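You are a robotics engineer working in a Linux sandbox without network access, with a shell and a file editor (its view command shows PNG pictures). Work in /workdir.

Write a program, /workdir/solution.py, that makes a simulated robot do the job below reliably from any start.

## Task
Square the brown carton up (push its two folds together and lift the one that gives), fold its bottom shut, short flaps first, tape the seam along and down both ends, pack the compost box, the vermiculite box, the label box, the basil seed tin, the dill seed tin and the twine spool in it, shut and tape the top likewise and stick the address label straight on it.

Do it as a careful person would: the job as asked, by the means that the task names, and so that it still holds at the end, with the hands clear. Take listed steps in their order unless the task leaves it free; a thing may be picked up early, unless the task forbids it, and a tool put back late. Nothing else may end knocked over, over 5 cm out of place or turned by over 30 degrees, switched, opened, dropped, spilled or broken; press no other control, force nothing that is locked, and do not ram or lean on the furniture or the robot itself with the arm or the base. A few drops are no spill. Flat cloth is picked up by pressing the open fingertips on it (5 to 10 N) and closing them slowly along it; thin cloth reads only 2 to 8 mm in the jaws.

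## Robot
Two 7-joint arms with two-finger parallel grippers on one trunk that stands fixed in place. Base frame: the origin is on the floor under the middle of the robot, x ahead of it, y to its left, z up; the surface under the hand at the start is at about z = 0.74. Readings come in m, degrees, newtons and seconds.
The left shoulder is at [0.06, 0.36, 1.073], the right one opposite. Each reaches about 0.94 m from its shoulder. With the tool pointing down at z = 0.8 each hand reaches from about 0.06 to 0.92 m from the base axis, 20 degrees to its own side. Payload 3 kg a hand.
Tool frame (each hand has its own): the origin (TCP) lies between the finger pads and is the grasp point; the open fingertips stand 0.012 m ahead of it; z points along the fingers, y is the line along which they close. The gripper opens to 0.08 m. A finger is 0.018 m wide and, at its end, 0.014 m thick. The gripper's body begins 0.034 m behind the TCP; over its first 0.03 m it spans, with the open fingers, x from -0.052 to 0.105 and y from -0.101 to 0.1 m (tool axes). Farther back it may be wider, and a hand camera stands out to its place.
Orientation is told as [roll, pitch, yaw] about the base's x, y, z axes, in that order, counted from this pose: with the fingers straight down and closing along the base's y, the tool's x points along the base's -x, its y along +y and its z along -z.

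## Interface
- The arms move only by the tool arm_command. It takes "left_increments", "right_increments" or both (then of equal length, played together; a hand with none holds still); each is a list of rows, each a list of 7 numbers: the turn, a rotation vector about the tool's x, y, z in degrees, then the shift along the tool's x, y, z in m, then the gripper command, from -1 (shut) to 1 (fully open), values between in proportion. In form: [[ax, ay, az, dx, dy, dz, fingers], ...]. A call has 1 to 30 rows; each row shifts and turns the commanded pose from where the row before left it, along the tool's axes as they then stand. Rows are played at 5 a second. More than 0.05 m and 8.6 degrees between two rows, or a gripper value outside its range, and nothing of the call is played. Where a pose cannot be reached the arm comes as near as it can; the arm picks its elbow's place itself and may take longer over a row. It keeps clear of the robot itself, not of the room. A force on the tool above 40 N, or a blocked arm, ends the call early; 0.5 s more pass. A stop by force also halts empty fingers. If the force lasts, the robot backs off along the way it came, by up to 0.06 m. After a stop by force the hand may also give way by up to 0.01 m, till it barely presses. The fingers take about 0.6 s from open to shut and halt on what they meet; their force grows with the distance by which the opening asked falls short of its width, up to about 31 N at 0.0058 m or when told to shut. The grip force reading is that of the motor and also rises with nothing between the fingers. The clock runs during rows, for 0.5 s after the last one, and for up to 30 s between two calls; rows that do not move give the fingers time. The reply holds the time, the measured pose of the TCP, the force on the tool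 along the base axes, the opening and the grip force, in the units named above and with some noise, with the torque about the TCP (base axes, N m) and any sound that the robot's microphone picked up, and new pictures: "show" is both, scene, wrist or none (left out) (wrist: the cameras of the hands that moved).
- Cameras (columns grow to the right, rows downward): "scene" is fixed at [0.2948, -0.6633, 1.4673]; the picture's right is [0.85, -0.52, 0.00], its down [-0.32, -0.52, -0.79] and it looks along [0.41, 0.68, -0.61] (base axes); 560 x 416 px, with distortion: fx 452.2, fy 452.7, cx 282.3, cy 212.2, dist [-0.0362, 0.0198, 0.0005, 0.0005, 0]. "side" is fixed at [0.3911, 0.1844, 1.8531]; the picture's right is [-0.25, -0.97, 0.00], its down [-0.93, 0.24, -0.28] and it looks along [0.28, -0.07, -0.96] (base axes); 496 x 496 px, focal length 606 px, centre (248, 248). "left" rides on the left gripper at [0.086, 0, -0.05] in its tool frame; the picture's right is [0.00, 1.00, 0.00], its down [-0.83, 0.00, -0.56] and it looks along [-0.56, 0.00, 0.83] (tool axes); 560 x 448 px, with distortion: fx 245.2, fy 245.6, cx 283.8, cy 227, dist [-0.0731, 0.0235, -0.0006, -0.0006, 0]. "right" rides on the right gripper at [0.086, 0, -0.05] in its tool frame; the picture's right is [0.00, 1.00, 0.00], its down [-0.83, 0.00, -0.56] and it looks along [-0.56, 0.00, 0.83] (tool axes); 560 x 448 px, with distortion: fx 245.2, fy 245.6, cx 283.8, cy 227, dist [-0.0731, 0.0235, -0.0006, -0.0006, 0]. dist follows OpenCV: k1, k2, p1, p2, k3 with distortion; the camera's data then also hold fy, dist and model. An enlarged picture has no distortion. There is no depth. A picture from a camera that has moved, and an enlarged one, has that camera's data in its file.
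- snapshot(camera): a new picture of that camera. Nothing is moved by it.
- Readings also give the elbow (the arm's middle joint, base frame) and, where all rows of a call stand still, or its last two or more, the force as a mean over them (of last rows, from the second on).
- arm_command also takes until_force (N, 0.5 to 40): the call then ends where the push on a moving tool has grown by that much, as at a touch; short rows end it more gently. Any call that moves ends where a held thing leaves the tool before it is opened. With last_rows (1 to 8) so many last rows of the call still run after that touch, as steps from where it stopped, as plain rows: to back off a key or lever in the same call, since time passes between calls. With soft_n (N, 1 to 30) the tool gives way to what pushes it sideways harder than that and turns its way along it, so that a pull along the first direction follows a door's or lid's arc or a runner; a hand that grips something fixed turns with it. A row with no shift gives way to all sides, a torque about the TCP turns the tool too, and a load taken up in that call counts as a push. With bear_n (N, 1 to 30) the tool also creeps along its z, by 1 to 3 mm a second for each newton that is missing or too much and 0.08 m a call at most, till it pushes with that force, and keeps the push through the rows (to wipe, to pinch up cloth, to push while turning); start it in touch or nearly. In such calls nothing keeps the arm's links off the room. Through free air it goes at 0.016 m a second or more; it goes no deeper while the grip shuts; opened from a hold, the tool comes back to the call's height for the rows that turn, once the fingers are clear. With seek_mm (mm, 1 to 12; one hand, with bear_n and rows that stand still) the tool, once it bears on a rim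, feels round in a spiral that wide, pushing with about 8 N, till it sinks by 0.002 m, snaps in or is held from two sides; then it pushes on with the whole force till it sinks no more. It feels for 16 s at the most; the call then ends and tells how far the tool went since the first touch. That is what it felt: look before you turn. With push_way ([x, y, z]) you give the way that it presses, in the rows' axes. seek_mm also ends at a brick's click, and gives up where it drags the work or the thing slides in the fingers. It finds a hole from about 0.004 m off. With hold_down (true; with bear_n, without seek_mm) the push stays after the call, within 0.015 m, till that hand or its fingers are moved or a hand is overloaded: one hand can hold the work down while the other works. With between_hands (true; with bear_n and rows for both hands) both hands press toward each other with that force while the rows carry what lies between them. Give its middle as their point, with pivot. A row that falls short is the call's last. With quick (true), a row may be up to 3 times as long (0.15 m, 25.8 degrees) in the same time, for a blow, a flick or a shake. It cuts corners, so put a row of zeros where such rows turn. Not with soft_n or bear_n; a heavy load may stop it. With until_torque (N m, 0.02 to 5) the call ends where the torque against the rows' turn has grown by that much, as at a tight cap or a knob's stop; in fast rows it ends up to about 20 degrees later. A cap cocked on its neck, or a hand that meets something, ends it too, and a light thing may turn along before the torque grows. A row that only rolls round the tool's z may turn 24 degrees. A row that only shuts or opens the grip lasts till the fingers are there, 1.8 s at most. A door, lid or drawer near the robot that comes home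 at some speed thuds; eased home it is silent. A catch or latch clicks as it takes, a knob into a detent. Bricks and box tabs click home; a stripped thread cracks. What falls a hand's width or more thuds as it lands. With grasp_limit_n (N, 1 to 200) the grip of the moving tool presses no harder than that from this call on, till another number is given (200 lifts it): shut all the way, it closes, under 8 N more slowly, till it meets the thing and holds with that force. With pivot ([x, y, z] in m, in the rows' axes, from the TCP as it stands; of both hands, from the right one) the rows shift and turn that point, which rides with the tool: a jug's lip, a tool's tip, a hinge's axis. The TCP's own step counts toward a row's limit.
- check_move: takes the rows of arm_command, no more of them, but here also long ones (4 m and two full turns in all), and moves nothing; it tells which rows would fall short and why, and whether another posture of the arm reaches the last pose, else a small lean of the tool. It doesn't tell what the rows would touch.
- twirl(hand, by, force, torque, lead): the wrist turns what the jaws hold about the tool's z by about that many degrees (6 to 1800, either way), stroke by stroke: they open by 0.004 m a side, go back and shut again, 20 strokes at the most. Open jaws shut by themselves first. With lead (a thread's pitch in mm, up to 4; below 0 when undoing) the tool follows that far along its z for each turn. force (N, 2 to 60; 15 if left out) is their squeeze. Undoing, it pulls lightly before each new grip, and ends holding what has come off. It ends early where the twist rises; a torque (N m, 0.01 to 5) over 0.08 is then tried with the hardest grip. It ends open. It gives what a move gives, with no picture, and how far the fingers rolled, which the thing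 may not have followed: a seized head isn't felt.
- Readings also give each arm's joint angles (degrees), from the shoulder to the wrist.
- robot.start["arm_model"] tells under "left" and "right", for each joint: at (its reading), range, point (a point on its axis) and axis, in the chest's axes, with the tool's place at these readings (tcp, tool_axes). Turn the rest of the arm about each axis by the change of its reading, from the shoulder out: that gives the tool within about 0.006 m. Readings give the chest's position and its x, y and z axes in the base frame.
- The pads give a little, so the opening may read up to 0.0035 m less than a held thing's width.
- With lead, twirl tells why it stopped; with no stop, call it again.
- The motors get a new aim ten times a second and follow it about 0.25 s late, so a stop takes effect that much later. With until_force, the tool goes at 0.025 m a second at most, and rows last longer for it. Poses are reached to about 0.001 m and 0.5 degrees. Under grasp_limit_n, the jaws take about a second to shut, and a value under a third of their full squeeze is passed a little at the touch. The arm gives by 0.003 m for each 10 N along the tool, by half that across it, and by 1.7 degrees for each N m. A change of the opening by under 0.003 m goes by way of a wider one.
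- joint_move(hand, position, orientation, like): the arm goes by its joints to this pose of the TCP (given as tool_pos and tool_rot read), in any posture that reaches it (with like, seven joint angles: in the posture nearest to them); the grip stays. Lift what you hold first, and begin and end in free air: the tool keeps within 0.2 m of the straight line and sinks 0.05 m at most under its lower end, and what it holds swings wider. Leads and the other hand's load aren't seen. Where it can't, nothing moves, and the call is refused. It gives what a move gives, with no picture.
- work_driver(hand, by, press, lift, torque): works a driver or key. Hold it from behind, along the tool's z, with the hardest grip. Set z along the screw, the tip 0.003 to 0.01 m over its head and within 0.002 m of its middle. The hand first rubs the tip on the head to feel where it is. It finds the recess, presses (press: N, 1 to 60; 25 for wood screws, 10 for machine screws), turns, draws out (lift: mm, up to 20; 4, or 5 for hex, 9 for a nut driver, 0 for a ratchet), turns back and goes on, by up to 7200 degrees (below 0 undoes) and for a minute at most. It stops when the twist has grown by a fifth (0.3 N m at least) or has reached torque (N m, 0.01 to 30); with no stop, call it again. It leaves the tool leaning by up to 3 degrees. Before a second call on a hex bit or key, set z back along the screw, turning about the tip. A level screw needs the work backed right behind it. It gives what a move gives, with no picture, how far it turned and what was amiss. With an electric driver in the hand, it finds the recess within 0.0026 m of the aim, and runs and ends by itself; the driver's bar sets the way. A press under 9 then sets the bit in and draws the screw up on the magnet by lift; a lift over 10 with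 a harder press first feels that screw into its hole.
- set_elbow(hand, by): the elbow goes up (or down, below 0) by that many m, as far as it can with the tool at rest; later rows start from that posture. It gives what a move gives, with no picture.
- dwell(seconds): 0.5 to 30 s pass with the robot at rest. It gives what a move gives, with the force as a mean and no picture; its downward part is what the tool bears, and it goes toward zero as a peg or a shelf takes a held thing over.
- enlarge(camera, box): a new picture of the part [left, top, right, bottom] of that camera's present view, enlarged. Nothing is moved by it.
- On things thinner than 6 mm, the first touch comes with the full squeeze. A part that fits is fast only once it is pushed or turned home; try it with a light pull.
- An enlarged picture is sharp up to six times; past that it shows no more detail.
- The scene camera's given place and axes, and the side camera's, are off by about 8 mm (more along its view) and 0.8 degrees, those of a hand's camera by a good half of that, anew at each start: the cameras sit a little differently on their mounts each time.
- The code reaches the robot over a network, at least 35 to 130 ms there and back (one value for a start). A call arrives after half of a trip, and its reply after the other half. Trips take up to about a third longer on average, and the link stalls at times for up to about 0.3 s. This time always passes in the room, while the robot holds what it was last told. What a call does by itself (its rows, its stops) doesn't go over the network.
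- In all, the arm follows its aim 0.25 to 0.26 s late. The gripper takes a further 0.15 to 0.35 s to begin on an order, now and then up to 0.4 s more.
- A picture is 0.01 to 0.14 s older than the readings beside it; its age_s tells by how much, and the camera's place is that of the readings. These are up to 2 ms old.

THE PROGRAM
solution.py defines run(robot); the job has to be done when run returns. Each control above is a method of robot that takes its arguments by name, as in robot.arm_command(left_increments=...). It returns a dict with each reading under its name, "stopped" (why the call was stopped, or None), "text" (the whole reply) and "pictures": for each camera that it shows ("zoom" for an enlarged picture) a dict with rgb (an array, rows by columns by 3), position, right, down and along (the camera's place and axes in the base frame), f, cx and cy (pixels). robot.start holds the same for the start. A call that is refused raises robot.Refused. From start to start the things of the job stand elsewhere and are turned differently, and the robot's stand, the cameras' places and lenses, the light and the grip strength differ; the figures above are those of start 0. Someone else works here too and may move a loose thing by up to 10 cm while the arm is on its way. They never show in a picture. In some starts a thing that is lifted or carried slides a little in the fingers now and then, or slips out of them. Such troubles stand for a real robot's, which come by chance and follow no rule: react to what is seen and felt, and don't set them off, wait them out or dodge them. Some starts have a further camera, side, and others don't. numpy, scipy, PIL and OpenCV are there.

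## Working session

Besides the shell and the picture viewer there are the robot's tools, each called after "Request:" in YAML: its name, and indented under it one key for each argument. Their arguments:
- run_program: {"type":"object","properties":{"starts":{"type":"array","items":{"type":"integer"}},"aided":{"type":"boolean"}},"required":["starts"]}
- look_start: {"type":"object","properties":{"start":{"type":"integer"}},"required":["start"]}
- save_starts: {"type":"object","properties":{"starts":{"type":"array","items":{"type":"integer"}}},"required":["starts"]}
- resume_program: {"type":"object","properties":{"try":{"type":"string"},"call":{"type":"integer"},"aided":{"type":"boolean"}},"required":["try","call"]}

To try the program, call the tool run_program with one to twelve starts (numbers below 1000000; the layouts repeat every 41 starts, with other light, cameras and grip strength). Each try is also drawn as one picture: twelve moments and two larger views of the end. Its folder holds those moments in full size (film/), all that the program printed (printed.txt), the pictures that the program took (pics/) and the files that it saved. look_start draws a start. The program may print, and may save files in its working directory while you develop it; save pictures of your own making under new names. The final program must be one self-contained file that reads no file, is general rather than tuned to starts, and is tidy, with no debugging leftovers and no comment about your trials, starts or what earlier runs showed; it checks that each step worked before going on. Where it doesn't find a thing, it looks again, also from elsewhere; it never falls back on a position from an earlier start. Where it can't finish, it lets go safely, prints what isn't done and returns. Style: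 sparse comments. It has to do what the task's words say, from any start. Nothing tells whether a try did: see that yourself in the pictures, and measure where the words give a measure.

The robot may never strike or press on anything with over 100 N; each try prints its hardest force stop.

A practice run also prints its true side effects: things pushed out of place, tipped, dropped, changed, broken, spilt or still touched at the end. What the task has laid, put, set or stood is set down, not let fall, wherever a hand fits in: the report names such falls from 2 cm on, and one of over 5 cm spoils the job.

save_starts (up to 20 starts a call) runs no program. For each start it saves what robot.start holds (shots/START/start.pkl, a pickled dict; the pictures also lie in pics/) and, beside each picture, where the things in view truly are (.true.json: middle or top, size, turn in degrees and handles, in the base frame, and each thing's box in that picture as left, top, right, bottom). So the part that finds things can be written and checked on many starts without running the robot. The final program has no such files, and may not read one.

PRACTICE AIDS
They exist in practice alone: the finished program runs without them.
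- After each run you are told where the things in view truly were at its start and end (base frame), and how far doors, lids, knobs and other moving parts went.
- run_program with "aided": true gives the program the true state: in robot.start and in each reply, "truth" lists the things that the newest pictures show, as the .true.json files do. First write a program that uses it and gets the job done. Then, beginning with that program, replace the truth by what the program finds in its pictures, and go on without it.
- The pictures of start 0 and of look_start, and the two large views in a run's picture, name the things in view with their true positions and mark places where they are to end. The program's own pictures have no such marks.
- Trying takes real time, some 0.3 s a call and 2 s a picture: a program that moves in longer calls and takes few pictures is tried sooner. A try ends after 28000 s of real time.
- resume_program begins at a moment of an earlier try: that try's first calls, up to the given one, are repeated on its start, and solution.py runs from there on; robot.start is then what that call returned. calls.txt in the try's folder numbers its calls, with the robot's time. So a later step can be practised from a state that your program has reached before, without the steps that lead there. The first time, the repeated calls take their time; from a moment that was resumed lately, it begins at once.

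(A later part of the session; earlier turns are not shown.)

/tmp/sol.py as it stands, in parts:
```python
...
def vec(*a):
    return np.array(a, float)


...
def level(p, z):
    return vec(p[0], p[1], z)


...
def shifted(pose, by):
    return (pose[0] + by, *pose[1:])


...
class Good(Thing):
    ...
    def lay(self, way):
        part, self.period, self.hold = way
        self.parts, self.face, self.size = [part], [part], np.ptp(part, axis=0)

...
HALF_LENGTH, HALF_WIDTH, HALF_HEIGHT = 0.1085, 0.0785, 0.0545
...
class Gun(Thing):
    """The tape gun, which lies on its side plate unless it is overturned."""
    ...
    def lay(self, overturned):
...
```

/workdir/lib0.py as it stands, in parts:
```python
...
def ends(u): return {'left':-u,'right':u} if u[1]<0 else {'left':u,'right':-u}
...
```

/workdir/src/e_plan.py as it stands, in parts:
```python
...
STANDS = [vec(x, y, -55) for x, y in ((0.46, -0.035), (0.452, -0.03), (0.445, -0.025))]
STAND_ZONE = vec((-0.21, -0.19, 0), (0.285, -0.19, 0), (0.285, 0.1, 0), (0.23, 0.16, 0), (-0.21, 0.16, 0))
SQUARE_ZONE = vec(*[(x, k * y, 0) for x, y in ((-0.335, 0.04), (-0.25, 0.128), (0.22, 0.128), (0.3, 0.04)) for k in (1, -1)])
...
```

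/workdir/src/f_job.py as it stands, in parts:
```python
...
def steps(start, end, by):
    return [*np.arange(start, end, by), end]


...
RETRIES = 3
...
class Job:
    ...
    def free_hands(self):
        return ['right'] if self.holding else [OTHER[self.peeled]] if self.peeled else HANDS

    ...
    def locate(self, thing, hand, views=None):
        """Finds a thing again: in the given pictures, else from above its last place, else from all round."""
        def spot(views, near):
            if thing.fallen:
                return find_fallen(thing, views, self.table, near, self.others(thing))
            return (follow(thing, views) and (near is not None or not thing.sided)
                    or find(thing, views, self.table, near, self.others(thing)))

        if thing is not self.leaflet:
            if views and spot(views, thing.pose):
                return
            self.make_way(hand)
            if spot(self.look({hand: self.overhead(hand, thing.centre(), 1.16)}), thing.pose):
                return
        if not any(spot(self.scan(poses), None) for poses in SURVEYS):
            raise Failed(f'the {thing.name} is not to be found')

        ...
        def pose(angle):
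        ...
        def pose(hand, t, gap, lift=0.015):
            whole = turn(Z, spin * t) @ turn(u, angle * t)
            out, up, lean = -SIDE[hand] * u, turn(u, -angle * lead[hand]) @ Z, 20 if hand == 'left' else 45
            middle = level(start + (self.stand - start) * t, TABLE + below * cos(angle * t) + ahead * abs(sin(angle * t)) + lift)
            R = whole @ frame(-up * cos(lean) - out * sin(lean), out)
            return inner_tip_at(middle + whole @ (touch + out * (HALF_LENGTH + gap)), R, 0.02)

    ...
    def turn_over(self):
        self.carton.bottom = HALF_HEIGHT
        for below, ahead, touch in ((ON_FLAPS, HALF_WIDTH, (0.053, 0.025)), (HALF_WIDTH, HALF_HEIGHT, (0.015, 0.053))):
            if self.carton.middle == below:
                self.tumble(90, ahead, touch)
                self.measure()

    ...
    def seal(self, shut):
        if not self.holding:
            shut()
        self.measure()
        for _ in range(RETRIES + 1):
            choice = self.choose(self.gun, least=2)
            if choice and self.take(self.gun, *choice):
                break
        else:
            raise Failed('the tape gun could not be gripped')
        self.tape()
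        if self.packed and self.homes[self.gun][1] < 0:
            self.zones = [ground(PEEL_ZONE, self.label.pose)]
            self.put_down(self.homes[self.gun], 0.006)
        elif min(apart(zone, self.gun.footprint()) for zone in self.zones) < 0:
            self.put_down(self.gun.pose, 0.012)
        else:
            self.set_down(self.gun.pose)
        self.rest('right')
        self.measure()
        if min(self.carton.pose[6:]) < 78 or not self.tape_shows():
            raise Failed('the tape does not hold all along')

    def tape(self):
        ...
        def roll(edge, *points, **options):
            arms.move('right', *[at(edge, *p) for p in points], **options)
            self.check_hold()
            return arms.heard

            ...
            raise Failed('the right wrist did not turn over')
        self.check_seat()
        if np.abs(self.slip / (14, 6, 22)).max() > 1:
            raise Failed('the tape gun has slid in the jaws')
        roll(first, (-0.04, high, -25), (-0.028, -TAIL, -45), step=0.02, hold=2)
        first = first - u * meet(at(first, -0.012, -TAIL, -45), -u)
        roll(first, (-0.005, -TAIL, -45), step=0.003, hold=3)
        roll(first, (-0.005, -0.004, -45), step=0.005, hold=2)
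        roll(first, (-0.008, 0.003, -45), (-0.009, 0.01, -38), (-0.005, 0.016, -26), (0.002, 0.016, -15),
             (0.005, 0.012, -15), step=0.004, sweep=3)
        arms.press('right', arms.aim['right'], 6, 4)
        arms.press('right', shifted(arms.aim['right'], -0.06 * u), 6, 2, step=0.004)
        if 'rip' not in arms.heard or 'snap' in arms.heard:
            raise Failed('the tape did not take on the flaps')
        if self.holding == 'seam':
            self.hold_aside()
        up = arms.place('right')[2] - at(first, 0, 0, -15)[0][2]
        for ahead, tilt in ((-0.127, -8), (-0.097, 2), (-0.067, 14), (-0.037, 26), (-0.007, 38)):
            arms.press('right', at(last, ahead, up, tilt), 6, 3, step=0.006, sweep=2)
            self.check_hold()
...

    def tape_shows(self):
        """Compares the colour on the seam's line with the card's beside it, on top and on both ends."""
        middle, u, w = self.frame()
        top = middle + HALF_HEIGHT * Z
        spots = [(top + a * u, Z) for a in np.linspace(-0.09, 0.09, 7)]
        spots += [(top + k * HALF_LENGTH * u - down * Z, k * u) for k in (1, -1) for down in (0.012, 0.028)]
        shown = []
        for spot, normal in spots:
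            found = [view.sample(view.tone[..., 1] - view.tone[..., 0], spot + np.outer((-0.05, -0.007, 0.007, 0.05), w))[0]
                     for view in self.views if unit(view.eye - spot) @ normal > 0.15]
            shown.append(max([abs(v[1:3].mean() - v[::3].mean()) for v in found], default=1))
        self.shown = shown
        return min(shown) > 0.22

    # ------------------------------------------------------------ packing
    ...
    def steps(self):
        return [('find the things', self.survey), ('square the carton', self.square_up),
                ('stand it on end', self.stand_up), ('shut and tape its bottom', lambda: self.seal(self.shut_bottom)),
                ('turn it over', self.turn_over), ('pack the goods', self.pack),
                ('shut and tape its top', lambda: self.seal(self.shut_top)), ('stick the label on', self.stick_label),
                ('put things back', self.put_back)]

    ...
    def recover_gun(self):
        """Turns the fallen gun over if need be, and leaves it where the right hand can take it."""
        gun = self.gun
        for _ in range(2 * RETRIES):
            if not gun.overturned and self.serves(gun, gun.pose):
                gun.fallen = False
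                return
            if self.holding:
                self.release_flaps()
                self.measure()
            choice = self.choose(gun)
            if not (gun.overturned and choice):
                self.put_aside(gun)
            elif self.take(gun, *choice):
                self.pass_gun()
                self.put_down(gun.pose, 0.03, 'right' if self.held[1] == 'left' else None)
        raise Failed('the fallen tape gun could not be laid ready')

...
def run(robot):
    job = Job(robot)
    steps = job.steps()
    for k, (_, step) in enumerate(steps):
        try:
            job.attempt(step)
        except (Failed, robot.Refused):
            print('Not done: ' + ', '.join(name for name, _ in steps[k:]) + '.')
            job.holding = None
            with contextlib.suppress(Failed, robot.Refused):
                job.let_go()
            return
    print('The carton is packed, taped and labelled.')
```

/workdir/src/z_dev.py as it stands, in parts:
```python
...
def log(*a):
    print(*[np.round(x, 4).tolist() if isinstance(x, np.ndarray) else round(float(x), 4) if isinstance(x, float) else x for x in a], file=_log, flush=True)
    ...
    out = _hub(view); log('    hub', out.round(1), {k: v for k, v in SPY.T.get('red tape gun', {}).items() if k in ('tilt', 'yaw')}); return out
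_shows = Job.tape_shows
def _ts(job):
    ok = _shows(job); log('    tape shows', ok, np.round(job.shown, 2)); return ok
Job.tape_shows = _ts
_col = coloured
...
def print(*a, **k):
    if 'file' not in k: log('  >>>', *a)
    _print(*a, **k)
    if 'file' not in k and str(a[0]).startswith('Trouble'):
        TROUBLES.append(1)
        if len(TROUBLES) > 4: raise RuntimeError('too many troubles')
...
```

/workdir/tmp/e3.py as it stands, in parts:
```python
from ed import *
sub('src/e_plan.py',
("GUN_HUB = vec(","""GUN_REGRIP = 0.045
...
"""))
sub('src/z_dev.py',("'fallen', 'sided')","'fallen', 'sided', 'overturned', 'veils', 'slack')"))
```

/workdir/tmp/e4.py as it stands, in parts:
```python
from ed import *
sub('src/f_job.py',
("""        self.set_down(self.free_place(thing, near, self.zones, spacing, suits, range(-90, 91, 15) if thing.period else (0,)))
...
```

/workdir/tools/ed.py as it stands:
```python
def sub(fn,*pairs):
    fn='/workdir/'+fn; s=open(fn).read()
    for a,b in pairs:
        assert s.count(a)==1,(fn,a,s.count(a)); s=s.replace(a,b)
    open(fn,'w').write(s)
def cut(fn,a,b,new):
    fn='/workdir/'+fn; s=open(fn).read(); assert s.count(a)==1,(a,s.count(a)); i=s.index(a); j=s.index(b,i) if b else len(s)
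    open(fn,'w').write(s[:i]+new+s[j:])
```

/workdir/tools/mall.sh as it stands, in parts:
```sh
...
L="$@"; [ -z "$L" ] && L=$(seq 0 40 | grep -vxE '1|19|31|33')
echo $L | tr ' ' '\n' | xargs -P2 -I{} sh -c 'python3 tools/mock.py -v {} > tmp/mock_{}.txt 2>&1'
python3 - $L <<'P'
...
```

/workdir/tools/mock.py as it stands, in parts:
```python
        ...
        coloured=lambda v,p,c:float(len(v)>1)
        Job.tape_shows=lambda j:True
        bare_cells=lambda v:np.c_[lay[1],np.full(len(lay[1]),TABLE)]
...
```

```bash
cd /workdir; grep -v "PIC" runs/058_start142/log.txt | cut -c1-210 | sed -n '8,75p' | grep -v "joint_move\|unwind"
```

```text
    find tape gun False [0.6944, 0.1672, 270.4935] [0.0, 0.0] err(mm,deg) [-86.6, -118.8] -17.5 tilt 176 age 0 
    find tape gun True [0.7811, 0.2854, 287.7881] [0.97, 0.85] err(mm,deg) [0.1, -0.6] -0.2 tilt 176 age 0 
27 230.1 a>:2243><lambda>:2242>experiment:2238>let_go:2097>rest:1207>travel:434 |l [0.601,0.456,1.078] F[0.4,-0.1,1.3] g0.080 q[0,0,-10,117,0,63,-100] |r [0.6,-0.455,1.08] F[-0.5,0.4,0.5] g0.060 q[-12,0,2,117,0
28 232.7 recover_gun:2075>put_aside:1444>draw_out:1477>approach:1345>travel:434 |l [0.762,0.319,0.865] F[0.9,-0.1,0.6] g0.060 q[9,41,-7,89,6,50,-72]
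    find tape gun False [0.7811, 0.2854, 287.7881] [0.06, 0.04] err(mm,deg) [0.1, -0.6] -0.2 tilt 176 age 0 
    find tape gun True [0.7817, 0.2864, 287.5132] [0.95, 0.84] err(mm,deg) [0.7, 0.4] -0.5 tilt 176 age 0 
30 234.6 xperiment:2239>recover_gun:2075>put_aside:1444>draw_out:1479>drag:1451 |l [0.762,0.318,0.814] F[0.1,-0.1,0.1] g0.030 q[8,46,-6,88,6,46,-72]
31 235.9 2239>recover_gun:2075>put_aside:1444>draw_out:1479>drag:1454>touch:365 |l [0.763,0.319,0.812] F[0.0,0.5,0.4] g0.030 q[8,47,-6,88,6,45,-72] 
      ! ["stopped in row 3 (left hand): the force on the tool changed by as much as was asked; the commanded pose now lies on the row's line, as far along as the tool got"]
32 237.0 2239>recover_gun:2075>put_aside:1444>draw_out:1479>drag:1454>touch:365 |l [0.764,0.318,0.812] F[0.7,0.0,0.5] g0.030 q[8,47,-6,88,6,45,-72] 
      ! ["stopped in row 3 (left hand): the force on the tool changed by as much as was asked; the commanded pose now lies on the row's line, as far along as the tool got"]
33 238.4 xperiment:2239>recover_gun:2075>put_aside:1444>draw_out:1479>drag:1456 |l [0.747,0.332,0.81] F[1.5,-0.6,3.3] g0.030 q[7,44,-6,94,6,43,-74]
34 239.6 xperiment:2239>recover_gun:2075>put_aside:1444>draw_out:1479>drag:1457 |l [0.748,0.333,0.869] F[0.6,0.5,0.6] g0.030 q[7,38,-6,94,5,48,-73]
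    find tape gun True [0.7378, 0.3552, 128.2665] [0.83, 0.59] err(mm,deg) [-33.2, 60.2] 19.3 tilt 176 age 0 
    find tape gun False [0.7667, 0.3014, 287.5132] [0.64, 0.53] err(mm,deg) [-4.3, 6.4] -1.5 tilt 176 age 0 
36 247.2 239>recover_gun:2075>put_aside:1445>take:1356>approach:1345>travel:434 |l [0.7,0.378,0.885] F[-0.9,0.6,-0.2] g0.060 q[19,29,-24,113,57,38,81]
37 248.2 239>recover_gun:2075>put_aside:1445>take:1356>approach:1345>travel:434 |l [0.7,0.377,0.85] F[-0.2,-0.7,0.3] g0.060 q[17,33,-22,112,60,37,78]
    find tape gun False [0.7378, 0.3552, 128.2665] [0.48, 0.36] err(mm,deg) [-33.2, 60.2] 19.3 tilt 176 age 0 
    find tape gun False [0.7378, 0.3552, 128.2665] [0.08, 0.06] err(mm,deg) [-33.2, 60.2] 19.3 tilt 176 age 0 
39 253.9 gun:2075>put_aside:1445>take:1356>approach:1345>locate:1283>travel:434 |l [0.701,0.357,1.081] F[-1.0,0.2,0.1] g0.080 q[12,34,-18,67,9,102,-5]
    find tape gun False [0.7378, 0.3552, 128.2665] [0.33, 0.27] err(mm,deg) [-33.2, 60.2] 19.3 tilt 176 age 0 
    find tape gun True [0.7707, 0.2945, 288.8133] [0.99, 0.92] err(mm,deg) [-0.3, -0.5] -0.2 tilt 176 age 0 
41 258.2 recover_gun:2075>put_aside:1444>draw_out:1477>approach:1345>travel:434 |l [0.751,0.326,0.864] F[1.0,0.3,-0.3] g0.060 q[7,39,-5,93,4,48,-71]
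    find tape gun False [0.7707, 0.2945, 288.8133] [0.04, 0.03] err(mm,deg) [-0.3, -0.5] -0.2 tilt 176 age 0 
    find tape gun True [0.7705, 0.2954, 288.3991] [0.99, 0.89] err(mm,deg) [-0.5, 0.4] -0.6 tilt 176 age 0 
43 260.4 xperiment:2239>recover_gun:2075>put_aside:1444>draw_out:1479>drag:1451 |l [0.75,0.326,0.814] F[-0.1,-0.7,-0.7] g0.029 q[7,44,-5,92,6,44,-72]
44 261.6 2239>recover_gun:2075>put_aside:1444>draw_out:1479>drag:1454>touch:365 |l [0.751,0.326,0.812] F[-1.0,0.7,0.3] g0.029 q[7,44,-5,92,6,44,-72] 
      ! ["stopped in row 3 (left hand): the force on the tool changed by as much as was asked; the commanded pose now lies on the row's line, as far along as the tool got"]
45 262.7 2239>recover_gun:2075>put_aside:1444>draw_out:1479>drag:1454>touch:365 |l [0.751,0.327,0.812] F[0.4,1.3,0.9] g0.029 q[7,45,-5,92,6,44,-72] 
      ! ["stopped in row 3 (left hand): the force on the tool changed by as much as was asked; the commanded pose now lies on the row's line, as far along as the tool got"]
46 263.9 xperiment:2239>recover_gun:2075>put_aside:1444>draw_out:1479>drag:1456 |l [0.738,0.325,0.81] F[0.9,1.3,3.5] g0.030 q[8,43,-5,96,5,41,-72]
47 265.1 xperiment:2239>recover_gun:2075>put_aside:1444>draw_out:1479>drag:1457 |l [0.735,0.327,0.869] F[-0.3,0.0,-0.1] g0.029 q[8,36,-6,97,4,47,-71]
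    find tape gun True [0.7239, 0.3489, 130.2786] [0.82, 0.58] err(mm,deg) [-35.1, 58.9] 19.3 tilt 176 age 0 
    find tape gun True [0.7591, 0.2899, 290.1548] [0.9, 0.77] err(mm,deg) [0.1, -0.1] -0.8 tilt 176 age 0 
49 268.6 42>experiment:2239>recover_gun:2076>take:1356>approach:1345>travel:434 |l [0.775,0.201,0.849] F[0.2,0.2,-0.4] g0.060 q[24,65,-11,48,-12,85,-49]
    find tape gun True [0.8277, 0.1063, 470.6601] [0.88, 0.76] err(mm,deg) [68.7, -183.7] -0.3 tilt 176 age 0 
    find tape gun True [0.7584, 0.2894, 290.7908] [1.0, 0.9] err(mm,deg) [-0.6, -0.6] -0.2 tilt 176 age 0 
51 270.1 <lambda>:2243><lambda>:2242>experiment:2239>recover_gun:2076>take:1359 |l [0.775,0.201,0.836] F[-1.1,-0.5,0.1] g0.060 q[23,67,-11,47,-12,85,-48]
52 273.6 <lambda>:2243><lambda>:2242>experiment:2239>recover_gun:2076>take:1360 |l [0.776,0.203,0.763] F[-0.7,-0.1,0.2] g0.060 q[22,77,-10,39,-12,83,-48]
53 276.2 3><lambda>:2242>experiment:2239>recover_gun:2076>take:1361>squeeze:346 |l [0.776,0.203,0.763] F[-0.3,-0.1,0.4] g0.021 q[22,77,-10,39,-12,83,-47]
    hub [nan, nan, nan] {'yaw': 111.0, 'tilt': 176}
55 277.9 <lambda>:2243><lambda>:2242>experiment:2239>recover_gun:2076>take:1368 |l [0.776,0.2,0.834] F[-0.4,0.2,-2.8] g0.022 q[23,67,-10,46,-12,85,-48]
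56 281.0 42>experiment:2239>recover_gun:2077>pass_gun:2047>rest:1207>travel:434 |l [0.604,0.454,1.079] F[0.6,0.2,-5.2] g0.022 q[6,1,-16,116,0,63,-100] |r [0.601,-0.454,1.079] F[0.6,-0.2,-0.1] g0.060 q[-12,0,2,1
58 286.0 bda>:2243><lambda>:2242>experiment:2239>recover_gun:2077>pass_gun:2048 |l [0.558,0.006,1.106] F[-0.9,0.5,-4.0] g0.022 q[23,3,1,122,80,57,-117] |r [0.56,-0.152,1.06] F[-0.3,0.8,0.6] g0.060 q[-3,1,9,130,
59 287.4 bda>:2243><lambda>:2242>experiment:2239>recover_gun:2077>pass_gun:2050 |r [0.561,-0.04,1.058] F[0.5,0.0,0.6] g0.060 q[5,5,15,126,81,58,-124]
60 289.6 bda>:2243><lambda>:2242>experiment:2239>recover_gun:2077>pass_gun:2051 |r [0.562,-0.001,1.06] F[0.1,-0.4,0.2] g0.060 q[7,8,18,123,83,54,-123]
61 292.1 ambda>:2242>experiment:2239>recover_gun:2077>pass_gun:2052>squeeze:346 |r [0.56,-0.0,1.06] F[-4.1,-0.2,0.0] g0.022 q[7,8,18,123,83,54,-123]
62 294.1 42>experiment:2239>recover_gun:2077>pass_gun:2057>release:349>grip:343 |l [0.559,0.006,1.106] F[-0.3,-0.5,0.5] g0.060 q[23,3,1,122,80,58,-118]
63 294.9 ambda>:2242>experiment:2239>recover_gun:2077>pass_gun:2057>release:350 |l [0.559,0.006,1.106] F[0.5,-0.3,0.3] g0.060 q[23,3,1,122,80,58,-118]
64 296.7 bda>:2243><lambda>:2242>experiment:2239>recover_gun:2077>pass_gun:2059 |l [0.56,0.253,1.106] F[-0.3,-0.4,0.4] g0.060 q[7,-2,-14,127,64,82,-125]
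65 299.2 42>experiment:2239>recover_gun:2077>pass_gun:2060>rest:1207>travel:434 |l [0.602,0.456,1.079] F[1.0,0.2,0.9] g0.060 q[4,0,-14,117,0,62,-100]
67 303.0 bda>:2243><lambda>:2242>experiment:2239>recover_gun:2077>pass_gun:2059 |r [0.561,-0.252,1.06] F[0.1,0.4,0.0] g0.022 q[-9,2,2,129,66,79,-130]
68 306.4 42>experiment:2239>recover_gun:2077>pass_gun:2060>rest:1207>travel:434 |r [0.6,-0.453,1.082] F[0.2,-0.6,-5.0] g0.022 q[-11,0,1,117,0,64,-100]
69 339.9 xperiment:2239>recover_gun:2078>put_down:1439>set_down:1400>travel:434 |r [0.819,-0.054,0.831] F[0.9,0.4,-4.6] g0.022 q[17,59,9,69,-36,35,-124]
    hub [-4.5, 3.9, -4.5] {'yaw': -9.0, 'tilt': 3}
71 342.0 bda>:2242>experiment:2239>recover_gun:2078>put_down:1439>set_down:1404 |r [0.814,-0.052,0.795] F[-0.5,-0.3,-3.4] g0.022 q[15,64,13,65,-34,37,-132]
72 345.0 experiment:2239>recover_gun:2078>put_down:1439>set_down:1405>touch:365 |r [0.814,-0.051,0.77] F[-1.1,0.7,-2.8] g0.022 q[16,67,12,64,-35,35,-130] 
      ! ["stopped in row 11 (right hand): the force on the tool changed by as much as was asked; the commanded pose now lies on the row's line, as far along as the tool got"]
73 347.0 2239>recover_gun:2078>put_down:1439>set_down:1408>release:349>grip:343 |r [0.814,-0.051,0.771] F[-0.2,0.6,0.0] g0.060 q[15,67,12,63,-34,36,-131]
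74 347.8 periment:2239>recover_gun:2078>put_down:1439>set_down:1408>release:350 |r [0.814,-0.051,0.771] F[0.0,0.7,0.2] g0.060 q[15,67,12,63,-34,36,-131]
75 349.4 bda>:2242>experiment:2239>recover_gun:2078>put_down:1439>set_down:1410 |r [0.815,-0.051,0.841] F[-1.0,-0.7,0.1] g0.060 q[14,59,14,68,-33,40,-132]
    find tape gun True [0.8584, -0.0354, 175.334] [0.96, 0.89] err(mm,deg) [1.4, 1.6] 0.3 tilt 0 age 0 
    find tape gun True [0.6765, -0.019, -6.0362] [0.74, 0.65] err(mm,deg) [-180.5, 18.0] -1.0 tilt 0 age 0 
77 352.4 239>recover_gun:2075>put_aside:1445>take:1356>approach:1345>travel:434 |r [0.816,-0.049,0.851] F[0.4,1.0,0.0] g0.060 q[14,57,13,71,-36,36,-129]
    find tape gun True [0.8583, -0.0359, 175.2139] [0.97, 0.92] err(mm,deg) [1.3, 1.1] 0.2 tilt 0 age 0 
    find tape gun True [0.6772, -0.0196, -5.9479] [0.73, 0.66] err(mm,deg) [-179.8, 17.4] -0.9 tilt 0 age 0 
```

View /workdir/runs/058_start142/film.png

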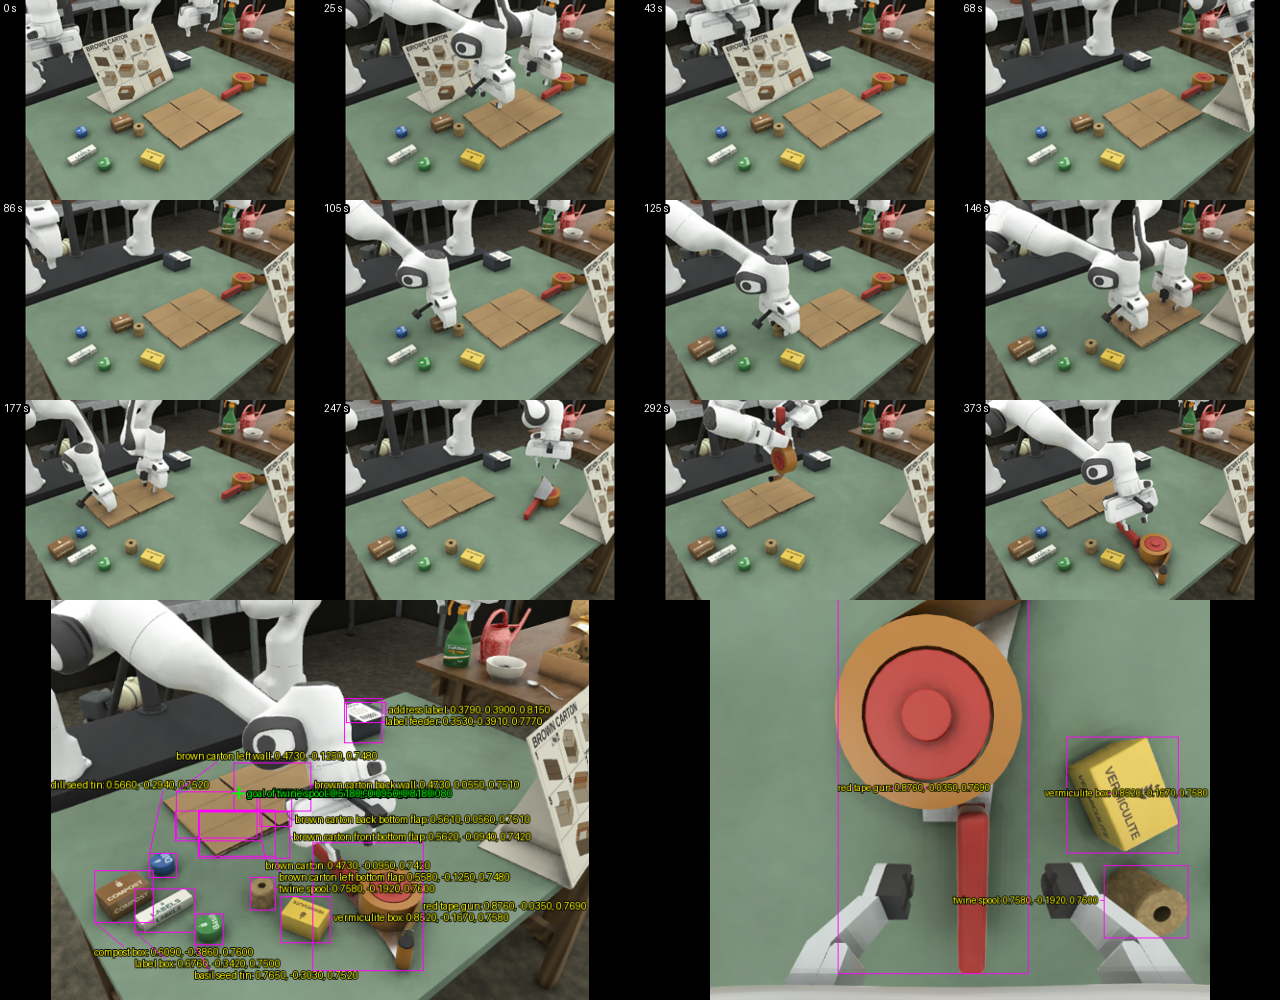

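```bash
cd /workdir; cat > tmp/e5.py <<'EOF'
from ed import *
sub('src/f_job.py',
("""        def spot(views, near):
            if thing.fallen:
""","""        def spot(views, near, any_side=thing.fallen):
            if any_side:
"""),
("            if views and spot(views, thing.pose):\n","            if views and spot(views, thing.pose, thing.fallen and thing in self.goods):\n"),
("""        gun = self.gun
        for _ in range(2 * RETRIES):
""","""        gun = self.gun
        self.locate(gun, self.free_hands()[0 if gun.pose[1] > 0 else -1])
        for _ in range(2 * RETRIES):
"""))
EOF
PYTHONPATH=tools python3 tmp/e5.py; cat tools/tp.sh; tools/tp.sh 057_start134 tape 170 203 | cut -c1-190
```

```text
#!/bin/bash
# tp.sh RUN PATTERN : compact lines, forces in (u,w,z) for yaw -55
python3 - "$@" <<'P'
import re,sys,numpy as np
L=open(f'/workdir/runs/{sys.argv[1]}/log.txt').read().split('\n'); a=np.radians(-55); u=np.array([np.cos(a),np.sin(a),0]); w=np.cross([0,0,1],u); M=np.array([u,w,[0,0,1]]); O=np.array([.46,-.035,0])
lo,hi=(int(sys.argv[3]),int(sys.argv[4])) if len(sys.argv)>3 else (0,9999)
for i,l in enumerate(L):
    if re.search(sys.argv[2],l) and '|' in l and lo<=int(l.split()[0])<=hi:
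        o=[l.split()[0],'>'.join(x for x in l.split()[2].split('>')[-2:])]
        for h,p,F,g,q in re.findall(r'\|([lr]) (\[.*?\]) F(\[.*?\]) g([\d.]+) q(\[.*?\])',l):
            o+=[h,str((M@(np.array(eval(p))-O)*1000).round().astype(int).tolist()).replace(' ',''),'F'+str((M@eval(F)).round().astype(int).tolist()).replace(' ',''),g[2:]]+([q] if '-q' in sys.argv[-1] else [])
        if L[i+1].strip().startswith('!'): o.append(re.sub(r"[\[\]'!]|heard:|stopped in|\(right hand\)|\(left hand\)|the force on the tool",'',L[i+1]).strip()[:42])
        print(*o)
P
170 steer:394>joint_move:440 r [336,22,1108] F[0,0,-4] 022
171 steer:394>joint_move:440 r [253,4,1135] F[0,0,-4] 022
172 steer:394>joint_move:440 r [188,-5,1128] F[0,0,-5] 022
173 steer:394>joint_move:440 r [188,-5,1128] F[1,-1,-4] 022
175 tape:1819>roll:1793 r [284,-8,975] F[-1,0,-5] 022
176 meet:1798>touch:365 r [269,-8,975] F[1,0,-4] 022 rip, " row 10 :  changed by as much as was
177 tape:1821>roll:1793 r [266,-8,975] F[7,0,-3] 022
178 tape:1822>roll:1793 r [265,-7,1020] F[6,0,-5] 022 rip
179 tape:1823>roll:1793 r [191,-4,1096] F[0,0,-5] 022
180 tape:1823>roll:1793 r [183,-4,1097] F[3,1,0] 022 rip
181 tape:1825>press:354 r [184,-4,1095] F[4,0,-1] 022
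182 tape:1826>press:354 r [127,-2,1109] F[10,1,3] 028
183 tape:1830>hold_aside:1854 l [-85,4,947] F[0,-1,0] 080
184 tape:1830>hold_aside:1855 l [-134,4,1008] F[1,0,0] 080
185 steer:394>joint_move:440 l [-141,69,1006] F[1,0,0] 080
186 steer:394>joint_move:440 l [-123,146,1004] F[1,0,0] 080
187 steer:394>joint_move:440 l [-37,126,998] F[0,0,0] 080
188 steer:394>joint_move:440 l [1,118,996] F[0,0,0] 080
189 tape:1830>hold_aside:1858 l [0,68,944] F[0,1,0] 080
190 hold_aside:1859>hold_flaps:1710 l [0,68,938] F[-1,-1,0] 080
191 bear_down:358>press:354 l [0,68,934] F[0,0,15] 080
192 tape:1833>press:354 r [71,-3,1103] F[0,0,2] 022 snap, rip
193 tape:1833>press:354 r [12,0,1114] F[1,-1,4] 022 rip
194 tape:1833>press:354 r [-55,2,1115] F[2,0,3] 022 rip
195 tape:1833>press:354 r [-123,3,1108] F[0,0,2] 022 rip, rip
196 tape:1833>press:354 r [-188,6,1094] F[0,0,1] 022 rip, rip
197 tape:1839>roll:1793 r [-281,9,1028] F[-1,0,4] 022 rip
198 tape:1839>roll:1793 r [-284,8,1024] F[0,0,4] 022
199 meet:1798>touch:365 r [-258,8,1024] F[0,0,4] 023 rip, rip
```

```bash
cd /workdir; grep -n "hub\|Trouble\|tape shows" runs/057_start134/log.txt | cut -c1-140; echo; tools/tp.sh 057_start134 "tape:18[12]\|roll\|press\|meet" 200 290 | head -5;  tools/tp.sh 057_start134 "roll:|press:|meet:" 200 290 | cut -c1-150; echo 152; tools/tp.sh 057_start152 "roll:|press:|meet:" 200 330 | cut -c1-150 | head -28; grep "carton True" runs/057_start134/log.txt | sed -n 4,7p | cut -c1-200
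```

```text
227:    hub [7.7, 1.8, -1.8] {'yaw': -93.0, 'tilt': 0}
237:    hub [7.6, 2.2, -0.6] {'yaw': 127.0, 'tilt': 90}
273:  >>> Trouble: the roller did not meet the end of the carton.
291:    hub [7.1, 2.1, -1.3] {'yaw': -92.0, 'tilt': 1}
337:    hub [8.9, 2.0, 0.5] {'yaw': -93.0, 'tilt': 0}
347:    hub [8.5, 2.4, 1.6] {'yaw': 119.0, 'tilt': 90}
402:    hub [nan, nan, nan] {'yaw': -92.0, 'tilt': 0}
418:    tape shows True [0.3799999952316284, 0.3799999952316284, 0.4099999964237213, 0.41999998688697815, 0.46000000834465027, 0.47999998927
658:    hub [7.4, 1.8, -2.9] {'yaw': -92.0, 'tilt': 0}
668:    hub [7.3, 2.1, -1.9] {'yaw': 128.0, 'tilt': 90}
725:    hub [7.7, 1.9, -2.9] {'yaw': -92.0, 'tilt': 0}
741:    tape shows True [0.4000000059604645, 0.3799999952316284, 0.4000000059604645, 0.41999998688697815, 0.4399999976158142, 0.469999998807
800:    hub [7.9, 1.8, -1.7] {'yaw': -92.0, 'tilt': 0}
804:    hub [8.0, 2.0, -1.5] {'yaw': -92.0, 'tilt': 0}

245 bear_down:358>press:354 l [-86,1,933] F[-3,0,16] 080
263 tape:1819>roll:1793 r [285,7,976] F[0,1,-4] 022
264 meet:1798>touch:365 r [270,6,974] F[1,0,-4] 022 rip, " row 10 :  changed by as much as was
265 tape:1821>roll:1793 r [267,6,974] F[7,0,-4] 022
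266 tape:1822>roll:1793 r [266,7,1018] F[5,0,-5] 022 rip
267 tape:1823>roll:1793 r [191,6,1098] F[1,-1,-5] 022 rip
268 tape:1823>roll:1793 r [181,6,1097] F[0,-1,-4] 022
269 tape:1825>press:354 r [182,6,1095] F[0,0,2] 022
270 tape:1826>press:354 r [121,3,1095] F[0,1,3] 022 rip, rip
279 bear_down:358>press:354 l [-2,69,934] F[-4,-2,15] 080
280 tape:1833>press:354 r [75,2,1104] F[0,0,4] 022 rip, rip
281 tape:1833>press:354 r [16,1,1112] F[0,1,3] 022 rip
282 tape:1833>press:354 r [-53,-1,1113] F[0,0,4] 022 rip, rip
283 tape:1833>press:354 r [-120,-3,1107] F[0,1,0] 022 rip, rip
284 tape:1833>press:354 r [-185,-3,1091] F[-2,0,6] 022 rip
285 tape:1839>roll:1793 r [-278,-5,1024] F[0,0,-4] 022
286 tape:1839>roll:1793 r [-281,-4,1021] F[0,0,-4] 022
287 meet:1798>touch:365 r [-268,-6,1020] F[-1,0,-4] 022 rip, " row 10 :  changed by as much as was
288 tape:1841>roll:1793 r [-263,-5,977] F[-6,0,-3] 022 rip, rip
289 tape:1843>roll:1793 r [-234,-2,1013] F[0,0,-5] 023
290 tape:1843>roll:1793 r [-211,-1,1029] F[-2,-1,-4] 022 snap
152
    follow carton True [0.4215, 0.0015, -72.7402, 2.4808, 0.0, 0.0, 0.0, 0.0] [0.92, 0.87] err(mm,deg) [-0.5, 1.5] 0.3 tilt 0 age 0 bbf=0 btf=0 bw=92 ltf=0 lw=88 rbf=-0 rtf=-0 rw=88
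    follow carton True [0.4588, -0.0331, -56.1603, -1.0011, 1.2619, -0.2149, -0.1413, 1.1962] [0.95, 0.71] err(mm,deg) [0.1, 2.0] -0.2 tilt 90 age 0 bbf=0 bw=90 fbf=0 lbf=0 lw=90 rbf=-0 rw=90
    follow carton True [0.4592, -0.0328, -56.3796, 0.249, 0.7893, 0.103, -32.3384, -32.834] [0.96, 0.76] err(mm,deg) [1.5, 0.3] -0.4 tilt 90 age 0 bbf=-35 bw=91 fbf=-34 lbf=0 lw=89 rbf=-0 rw=89
    follow carton True [0.4585, -0.033, -56.2995, 0.4594, 100.2662, 85.9585, -32.2372, -32.9273] [0.96, 0.86] err(mm,deg) [0.9, 0.1] -0.3 tilt 90 age 0 bbf=-35 bw=91 fbf=-34 lbf=88 lw=89 rbf=84 rw=89
```

```bash
cd /workdir; for r in runs/05[1-7]_start*; do r=${r#runs/}; tools/tp.sh $r "tape:.*(roll|press|meet):" | awk -v r=$r '{L[NR]=$0} END{for(i=1;i<=NR;i++) if(L[i]~/press/ && L[i-1]~/roll/ && L[i+1]~/press/){printf "%s ",r; for(k=-1;k<=1;k++){n=split(L[i+k],a," "); printf "%s %s %s | ",a[4],a[5],a[6]}; print ""}}'; done
```

```text
051_start13 [179,6,1097] F[-1,0,-3] 022 | [180,7,1096] F[0,0,3] 022 | [119,6,1096] F[0,0,2] 022 | 
051_start13 [169,13,1025] F[0,0,-4] 022 | [169,13,1022] F[1,-1,2] 022 | [109,7,1021] F[1,0,3] 022 | 
051_start2 [182,-2,1096] F[1,1,-4] 022 | [183,-2,1096] F[2,-1,2] 022 | [122,-1,1096] F[0,0,3] 022 | 
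051_start2 [172,12,1024] F[-1,0,-4] 022 | [172,12,1021] F[3,0,3] 022 | [111,7,1020] F[1,0,2] 022 | 
051_start25 [181,-2,1098] F[0,0,-4] 022 | [181,-2,1094] F[2,0,3] 022 | [120,-1,1094] F[0,0,3] 022 | 
051_start25 [181,0,1026] F[1,0,-3] 021 | [181,0,1023] F[0,1,2] 021 | [121,1,1023] F[0,-1,0] 021 | 
053_start118 [177,0,1096] F[1,0,-2] 022 | [178,-1,1096] F[1,0,2] 022 | [116,0,1096] F[1,0,2] 022 | 
053_start118 [171,21,1025] F[0,0,-4] 022 | [171,21,1022] F[1,0,2] 022 | [112,17,1021] F[0,1,0] 022 | 
053_start124 [181,4,1097] F[2,0,2] 022 | [180,3,1097] F[2,-1,2] 022 | [120,3,1096] F[1,1,2] 022 | 
053_start124 [170,19,1026] F[0,-1,-4] 022 | [170,19,1021] F[0,-1,3] 022 | [110,13,1021] F[0,1,2] 022 | 
053_start128 [177,-2,1098] F[0,0,-2] 022 | [178,-2,1096] F[1,1,3] 022 | [117,-2,1096] F[0,0,2] 022 | 
053_start128 [183,0,1026] F[-1,0,-4] 022 | [183,0,1022] F[1,0,2] 022 | [122,-1,1022] F[1,0,0] 022 | 
053_start141 [180,-6,1098] F[0,0,0] 022 | [180,-6,1097] F[1,0,3] 022 | [119,-6,1097] F[1,0,3] 022 | 
053_start141 [184,1,1025] F[0,-1,-4] 022 | [183,0,1023] F[1,0,2] 022 | [124,-1,1022] F[1,0,2] 022 | 
054_start137 [181,-2,1096] F[-1,-1,-5] 022 | [180,-3,1095] F[0,0,0] 022 | [120,-2,1095] F[0,0,0] 022 | 
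054_start137 [181,11,1024] F[0,0,-4] 022 | [182,11,1023] F[3,1,3] 022 | [120,6,1023] F[1,0,2] 022 | 
054_start142 [178,-6,1097] F[1,0,2] 022 | [176,-6,1097] F[2,0,2] 022 | [116,-5,1097] F[0,-1,1] 022 | 
054_start161 [173,-1,1096] F[1,0,1] 022 | [173,-1,1095] F[2,1,2] 022 | [112,-2,1095] F[0,0,0] 022 | 
054_start161 [165,20,1025] F[1,1,-4] 022 | [167,20,1023] F[2,1,3] 022 | [105,14,1023] F[-2,0,0] 022 | 
057_start134 [183,-4,1097] F[3,1,0] 022 | [184,-4,1095] F[4,0,-1] 022 | [127,-2,1109] F[10,1,3] 028 | 
057_start134 [181,6,1097] F[0,-1,-4] 022 | [182,6,1095] F[0,0,2] 022 | [121,3,1095] F[0,1,3] 022 | 
057_start134 [175,15,1025] F[2,0,-3] 022 | [175,14,1025] F[2,0,1] 022 | [115,9,1024] F[0,-1,1] 022 | 
057_start152 [180,-4,1096] F[1,0,-2] 022 | [180,-5,1095] F[1,0,2] 022 | [120,-5,1095] F[0,-1,1] 022 | 
057_start152 [178,16,1024] F[2,0,-2] 022 | [178,16,1023] F[3,1,2] 022 | [118,9,1023] F[0,0,2] 022 | 
057_start156 [182,0,1098] F[4,-1,2] 022 | [182,0,1098] F[4,1,1] 022 | [120,-1,1098] F[1,0,2] 022 | 
057_start156 [175,11,1025] F[0,0,-3] 022 | [176,11,1023] F[2,1,3] 022 | [115,6,1023] F[0,0,3] 022 | Traceback (most recent call last):
  File "<stdin>", line 2, in <module>
FileNotFoundError: [Errno 2] No such file or directory: '/workdir/runs/052_start1/log.txt'
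```

```bash
cd /workdir; cat > tmp/e6.py <<'EOF'
from ed import *
sub('src/f_job.py',
("""        roll(first, (-0.008, 0.003, -45), (-0.009, 0.01, -38), (-0.005, 0.016, -26), (0.002, 0.016, -15),
             (0.005, 0.012, -15), step=0.004, sweep=3)
""","""        roll(first, (-0.008, 0.003, -45), (-0.009, 0.01, -38), (-0.005, 0.017, -26), (0.004, 0.019, -15),
             (0.011, 0.018, -15), (0.011, 0.013, -15), step=0.004, sweep=3)
"""),
("shifted(arms.aim['right'], -0.06 * u), 6, 2","shifted(arms.aim['right'], -0.054 * u), 6, 2"))
EOF
PYTHONPATH=tools python3 tmp/e6.py; for r in runs/05[347]_start*; do echo -n "${r#runs/}: "; grep "=====\|follow carton True" $r/log.txt | awk '/=====/{printf "|%s ", $2; next}{gsub(/[\[,]/,""); printf "%d,%d,%.0f ", $4*1000-460, $5*1000+35, $6}' | sed 's/.*|3/|3/'; echo; done
```

```text
053_start118: |3 1,4,-57 1,4,-57 1,5,-57 2,5,-56 3,4,-56 |4 0,1,-56 1,2,-56 |5 3,3,-56 6,5,-56 |6 6,5,-56 0,10,-50 0,11,-50 |7 0,12,-50 1,11,-51 |8 
053_start124: |3 0,0,-55 -1,1,-54 -1,2,-54 0,2,-54 0,3,-54 |4 0,4,-55 0,2,-56 |5 0,2,-56 0,3,-55 |6 1,2,-56 -2,9,-50 -2,11,-50 |7 -2,11,-50 156,66,-91 156,65,-91 148,97,-99 155,66,-91 |8 155,66,-91 155,66,-91 
053_start128: |3 -1,1,-55 -3,4,-56 -3,3,-55 -2,4,-56 -1,1,-55 |4 -1,1,-55 0,0,-56 |5 0,0,-56 2,0,-56 |6 1,0,-57 0,-3,-54 0,-3,-54 |7 0,-3,-54 11,-11,-57 |8 
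053_start141: |3 -1,-2,-56 -3,-1,-56 -3,0,-56 -2,0,-56 -2,0,-56 |4 -3,0,-56 0,1,-56 |5 0,0,-56 2,0,-57 |6 1,0,-57 0,-4,-54 0,-3,-54 |7 0,-2,-54 1,-6,-54 |8 
054_start137: |3 0,0,-56 -1,1,-56 -1,1,-56 -1,0,-56 0,0,-56 |4 0,0,-54 0,0,-56 |5 0,0,-55 0,-1,-55 |6 0,0,-55 -4,0,-50 -4,0,-50 |7 -4,0,-50 -4,0,-50 |8 
054_start142: |3 -1,0,-55 -3,2,-55 -5,2,-56 -4,0,-55 
054_start152: |0 |1 
054_start161: |3 0,2,-55 -3,4,-55 -4,4,-55 -3,5,-55 -2,2,-55 |4 -1,2,-55 0,3,-55 |5 -1,3,-55 3,-5,-54 |6 0,0,-55 0,0,-55 0,0,-55 -10,10,-53 -5,14,-50 -5,15,-49 |7 -5,15,-49 -5,15,-49 0,0,-55 |8 
057_start134: |3 0,2,-56 -1,2,-56 -2,2,-57 0,3,-57 -27,38,-55 0,0,-54 1,1,-54 1,0,-54 |4 1,3,-56 0,0,-57 |5 0,1,-57 3,2,-57 |6 3,1,-57 -2,9,-50 -2,8,-50 |7 -3,9,-50 0,5,-52 |8 
057_start142: |0 |1 
057_start152: |3 -3,-2,-55 -5,-1,-55 -6,-1,-55 -5,-1,-55 -5,-1,-55 |4 -2,0,-55 -1,0,-56 |5 -1,-1,-55 -1,-1,-55 |6 -1,-1,-56 -7,2,-49 -7,3,-49 |7 -8,4,-49 -6,2,-49 |8 
057_start156: |3 1,1,-55 0,3,-55 0,2,-55 0,2,-55 1,1,-54 |4 -1,3,-55 0,0,-56 |5 0,1,-56 2,3,-55 |6 2,3,-56 -3,3,-51 -2,4,-51 |7 -2,4,-51 140,65,-90 140,64,-91 141,65,-90 |8 
```

```bash
cd /workdir; cat > tmp/e7.py <<'EOF'
from ed import *
sub('src/f_job.py',
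("        self.carton.bottom = HALF_HEIGHT\n","        self.carton.bottom, self.stand = HALF_HEIGHT, level(self.stand, UPRIGHT_YAW)\n"),
("not self.tape_shows():","self.tape_contrast() < 0.22:"),
('''    def tape_shows(self):
        """Compares the colour on the seam's line with the card's beside it, on top and on both ends."""''',
'''    def tape_contrast(self):
        """The least difference in colour between the seam's line and the card beside it, on top and on both ends."""'''),
("""        self.shown = shown
        return min(shown) > 0.22
""","""        return min(shown)
"""),
("""        except (Failed, robot.Refused):
            print('Not done: ' + ', '.join(name for name, _ in steps[k:]) + '.')
            job.holding = None
            with contextlib.suppress(Failed, robot.Refused):
""","""        except Exception as trouble:
            print(f'Stopped: {trouble}. Not done: ' + ', '.join(name for name, _ in steps[k:]) + '.')
            job.holding = None
            with contextlib.suppress(Exception):
"""))
sub('src/e_plan.py',("STAND_ZONE = vec(","UPRIGHT_YAW = -58  # folding the top flaps turns the carton back by a few degrees\nSTAND_ZONE = vec("))
sub('src/z_dev.py',("""_shows = Job.tape_shows
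def _ts(job):
    ok = _shows(job); log('    tape shows', ok, np.round(job.shown, 2)); return ok
Job.tape_shows = _ts""","""_shows = Job.tape_contrast
def _ts(job):
    ok = _shows(job); log('    tape shows', round(float(ok), 2)); return ok
Job.tape_contrast = _ts"""))
sub('tools/mock.py',("Job.tape_shows=lambda j:True","Job.tape_contrast=lambda j:1"))
EOF
PYTHONPATH=tools python3 tmp/e7.py
cat tools/mall.sh; time python3 tools/mock.py 3 6 10 31 2>&1 | cut -c1-150
```

```text
#!/bin/bash
# mall.sh N..: mock on two cores, aggregated notes
cd /workdir; export OMP_NUM_THREADS=1 OPENBLAS_NUM_THREADS=1
L="$@"; [ -z "$L" ] && L=$(seq 0 40 | grep -vxE '1|19|31|33')
echo $L | tr ' ' '\n' | xargs -P2 -I{} sh -c 'python3 tools/mock.py -v {} > tmp/mock_{}.txt 2>&1'
python3 - $L <<'P'
import sys,re,collections
A=collections.defaultdict(list); done=[]
for n in sys.argv[1:]:
    t=open(f'/workdir/tmp/mock_{n}.txt').read()
    if ' done ' in t: done.append(re.search(r'calls (\d+) s',t)[1])
    else: print([l[:260] for l in t.split('\n') if 'FAILED' in l or 'CRASH' in l or 'Error' in l])
    for m in re.finditer(r'^     \d+ (\S*) (.*?) (-?[\d.]+) ',t,re.M):
        A[('>'.join(m[1].split('>')[-2:]),m[2])].append((float(m[3]),n))
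print(len(done),'done; times',min(done,key=int,default=0),max(done,key=int,default=0))
for k,v in sorted(A.items(),key=lambda kv:kv[0][::-1]): print(*k,len({n for _,n in v}),min(v),','.join(sorted({n for _,n in v},key=int)[:6]))
P
3 done 452 calls 939 s; cpu 24 jm 58 elbow 2
     80 stand_up:1654>tumble:1632 right wrist spin -103.818 
     216 pack:1913>open_top:1910>splay:1689 right wrist spin -107.847 
     218 pack:1913>open_top:1910>splay:1690 right wrist spin -107.846 
6 done 450 calls 943 s; cpu 17 jm 68 elbow 3
     54 square_up:1605>raise_wall:1594 left margin j4 4.377 
     55 square_up:1605>raise_wall:1595>rest:1208 left margin j4 4.111 
     70 stand_up:1654>tumble:1632 left margin j4 2.502 
     72 stand_up:1654>tumble:1634 left margin j4 2.741 
     210 pack:1913>open_top:1910>splay:1689 right wrist spin -107.847 
     212 pack:1913>open_top:1910>splay:1690 right wrist spin -107.846 
10 done 475 calls 981 s; cpu 22 jm 64 elbow 3
     34 square_up:1604>bring_flat:1521>approach:1346 right margin j4 4.922 
     220 pack:1913>open_top:1910>splay:1689 right wrist spin -107.847 
     222 pack:1913>open_top:1910>splay:1690 right wrist spin -107.846 
31 done 653 calls 1281 s; cpu 53 jm 79 elbow 2
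     317 pack:1913>open_top:1910>splay:1689 right wrist spin -107.847 
     319 pack:1913>open_top:1910>splay:1690 right wrist spin -107.846 
real	1m57.618s
user	1m59.685s
sys	0m0.654s
```

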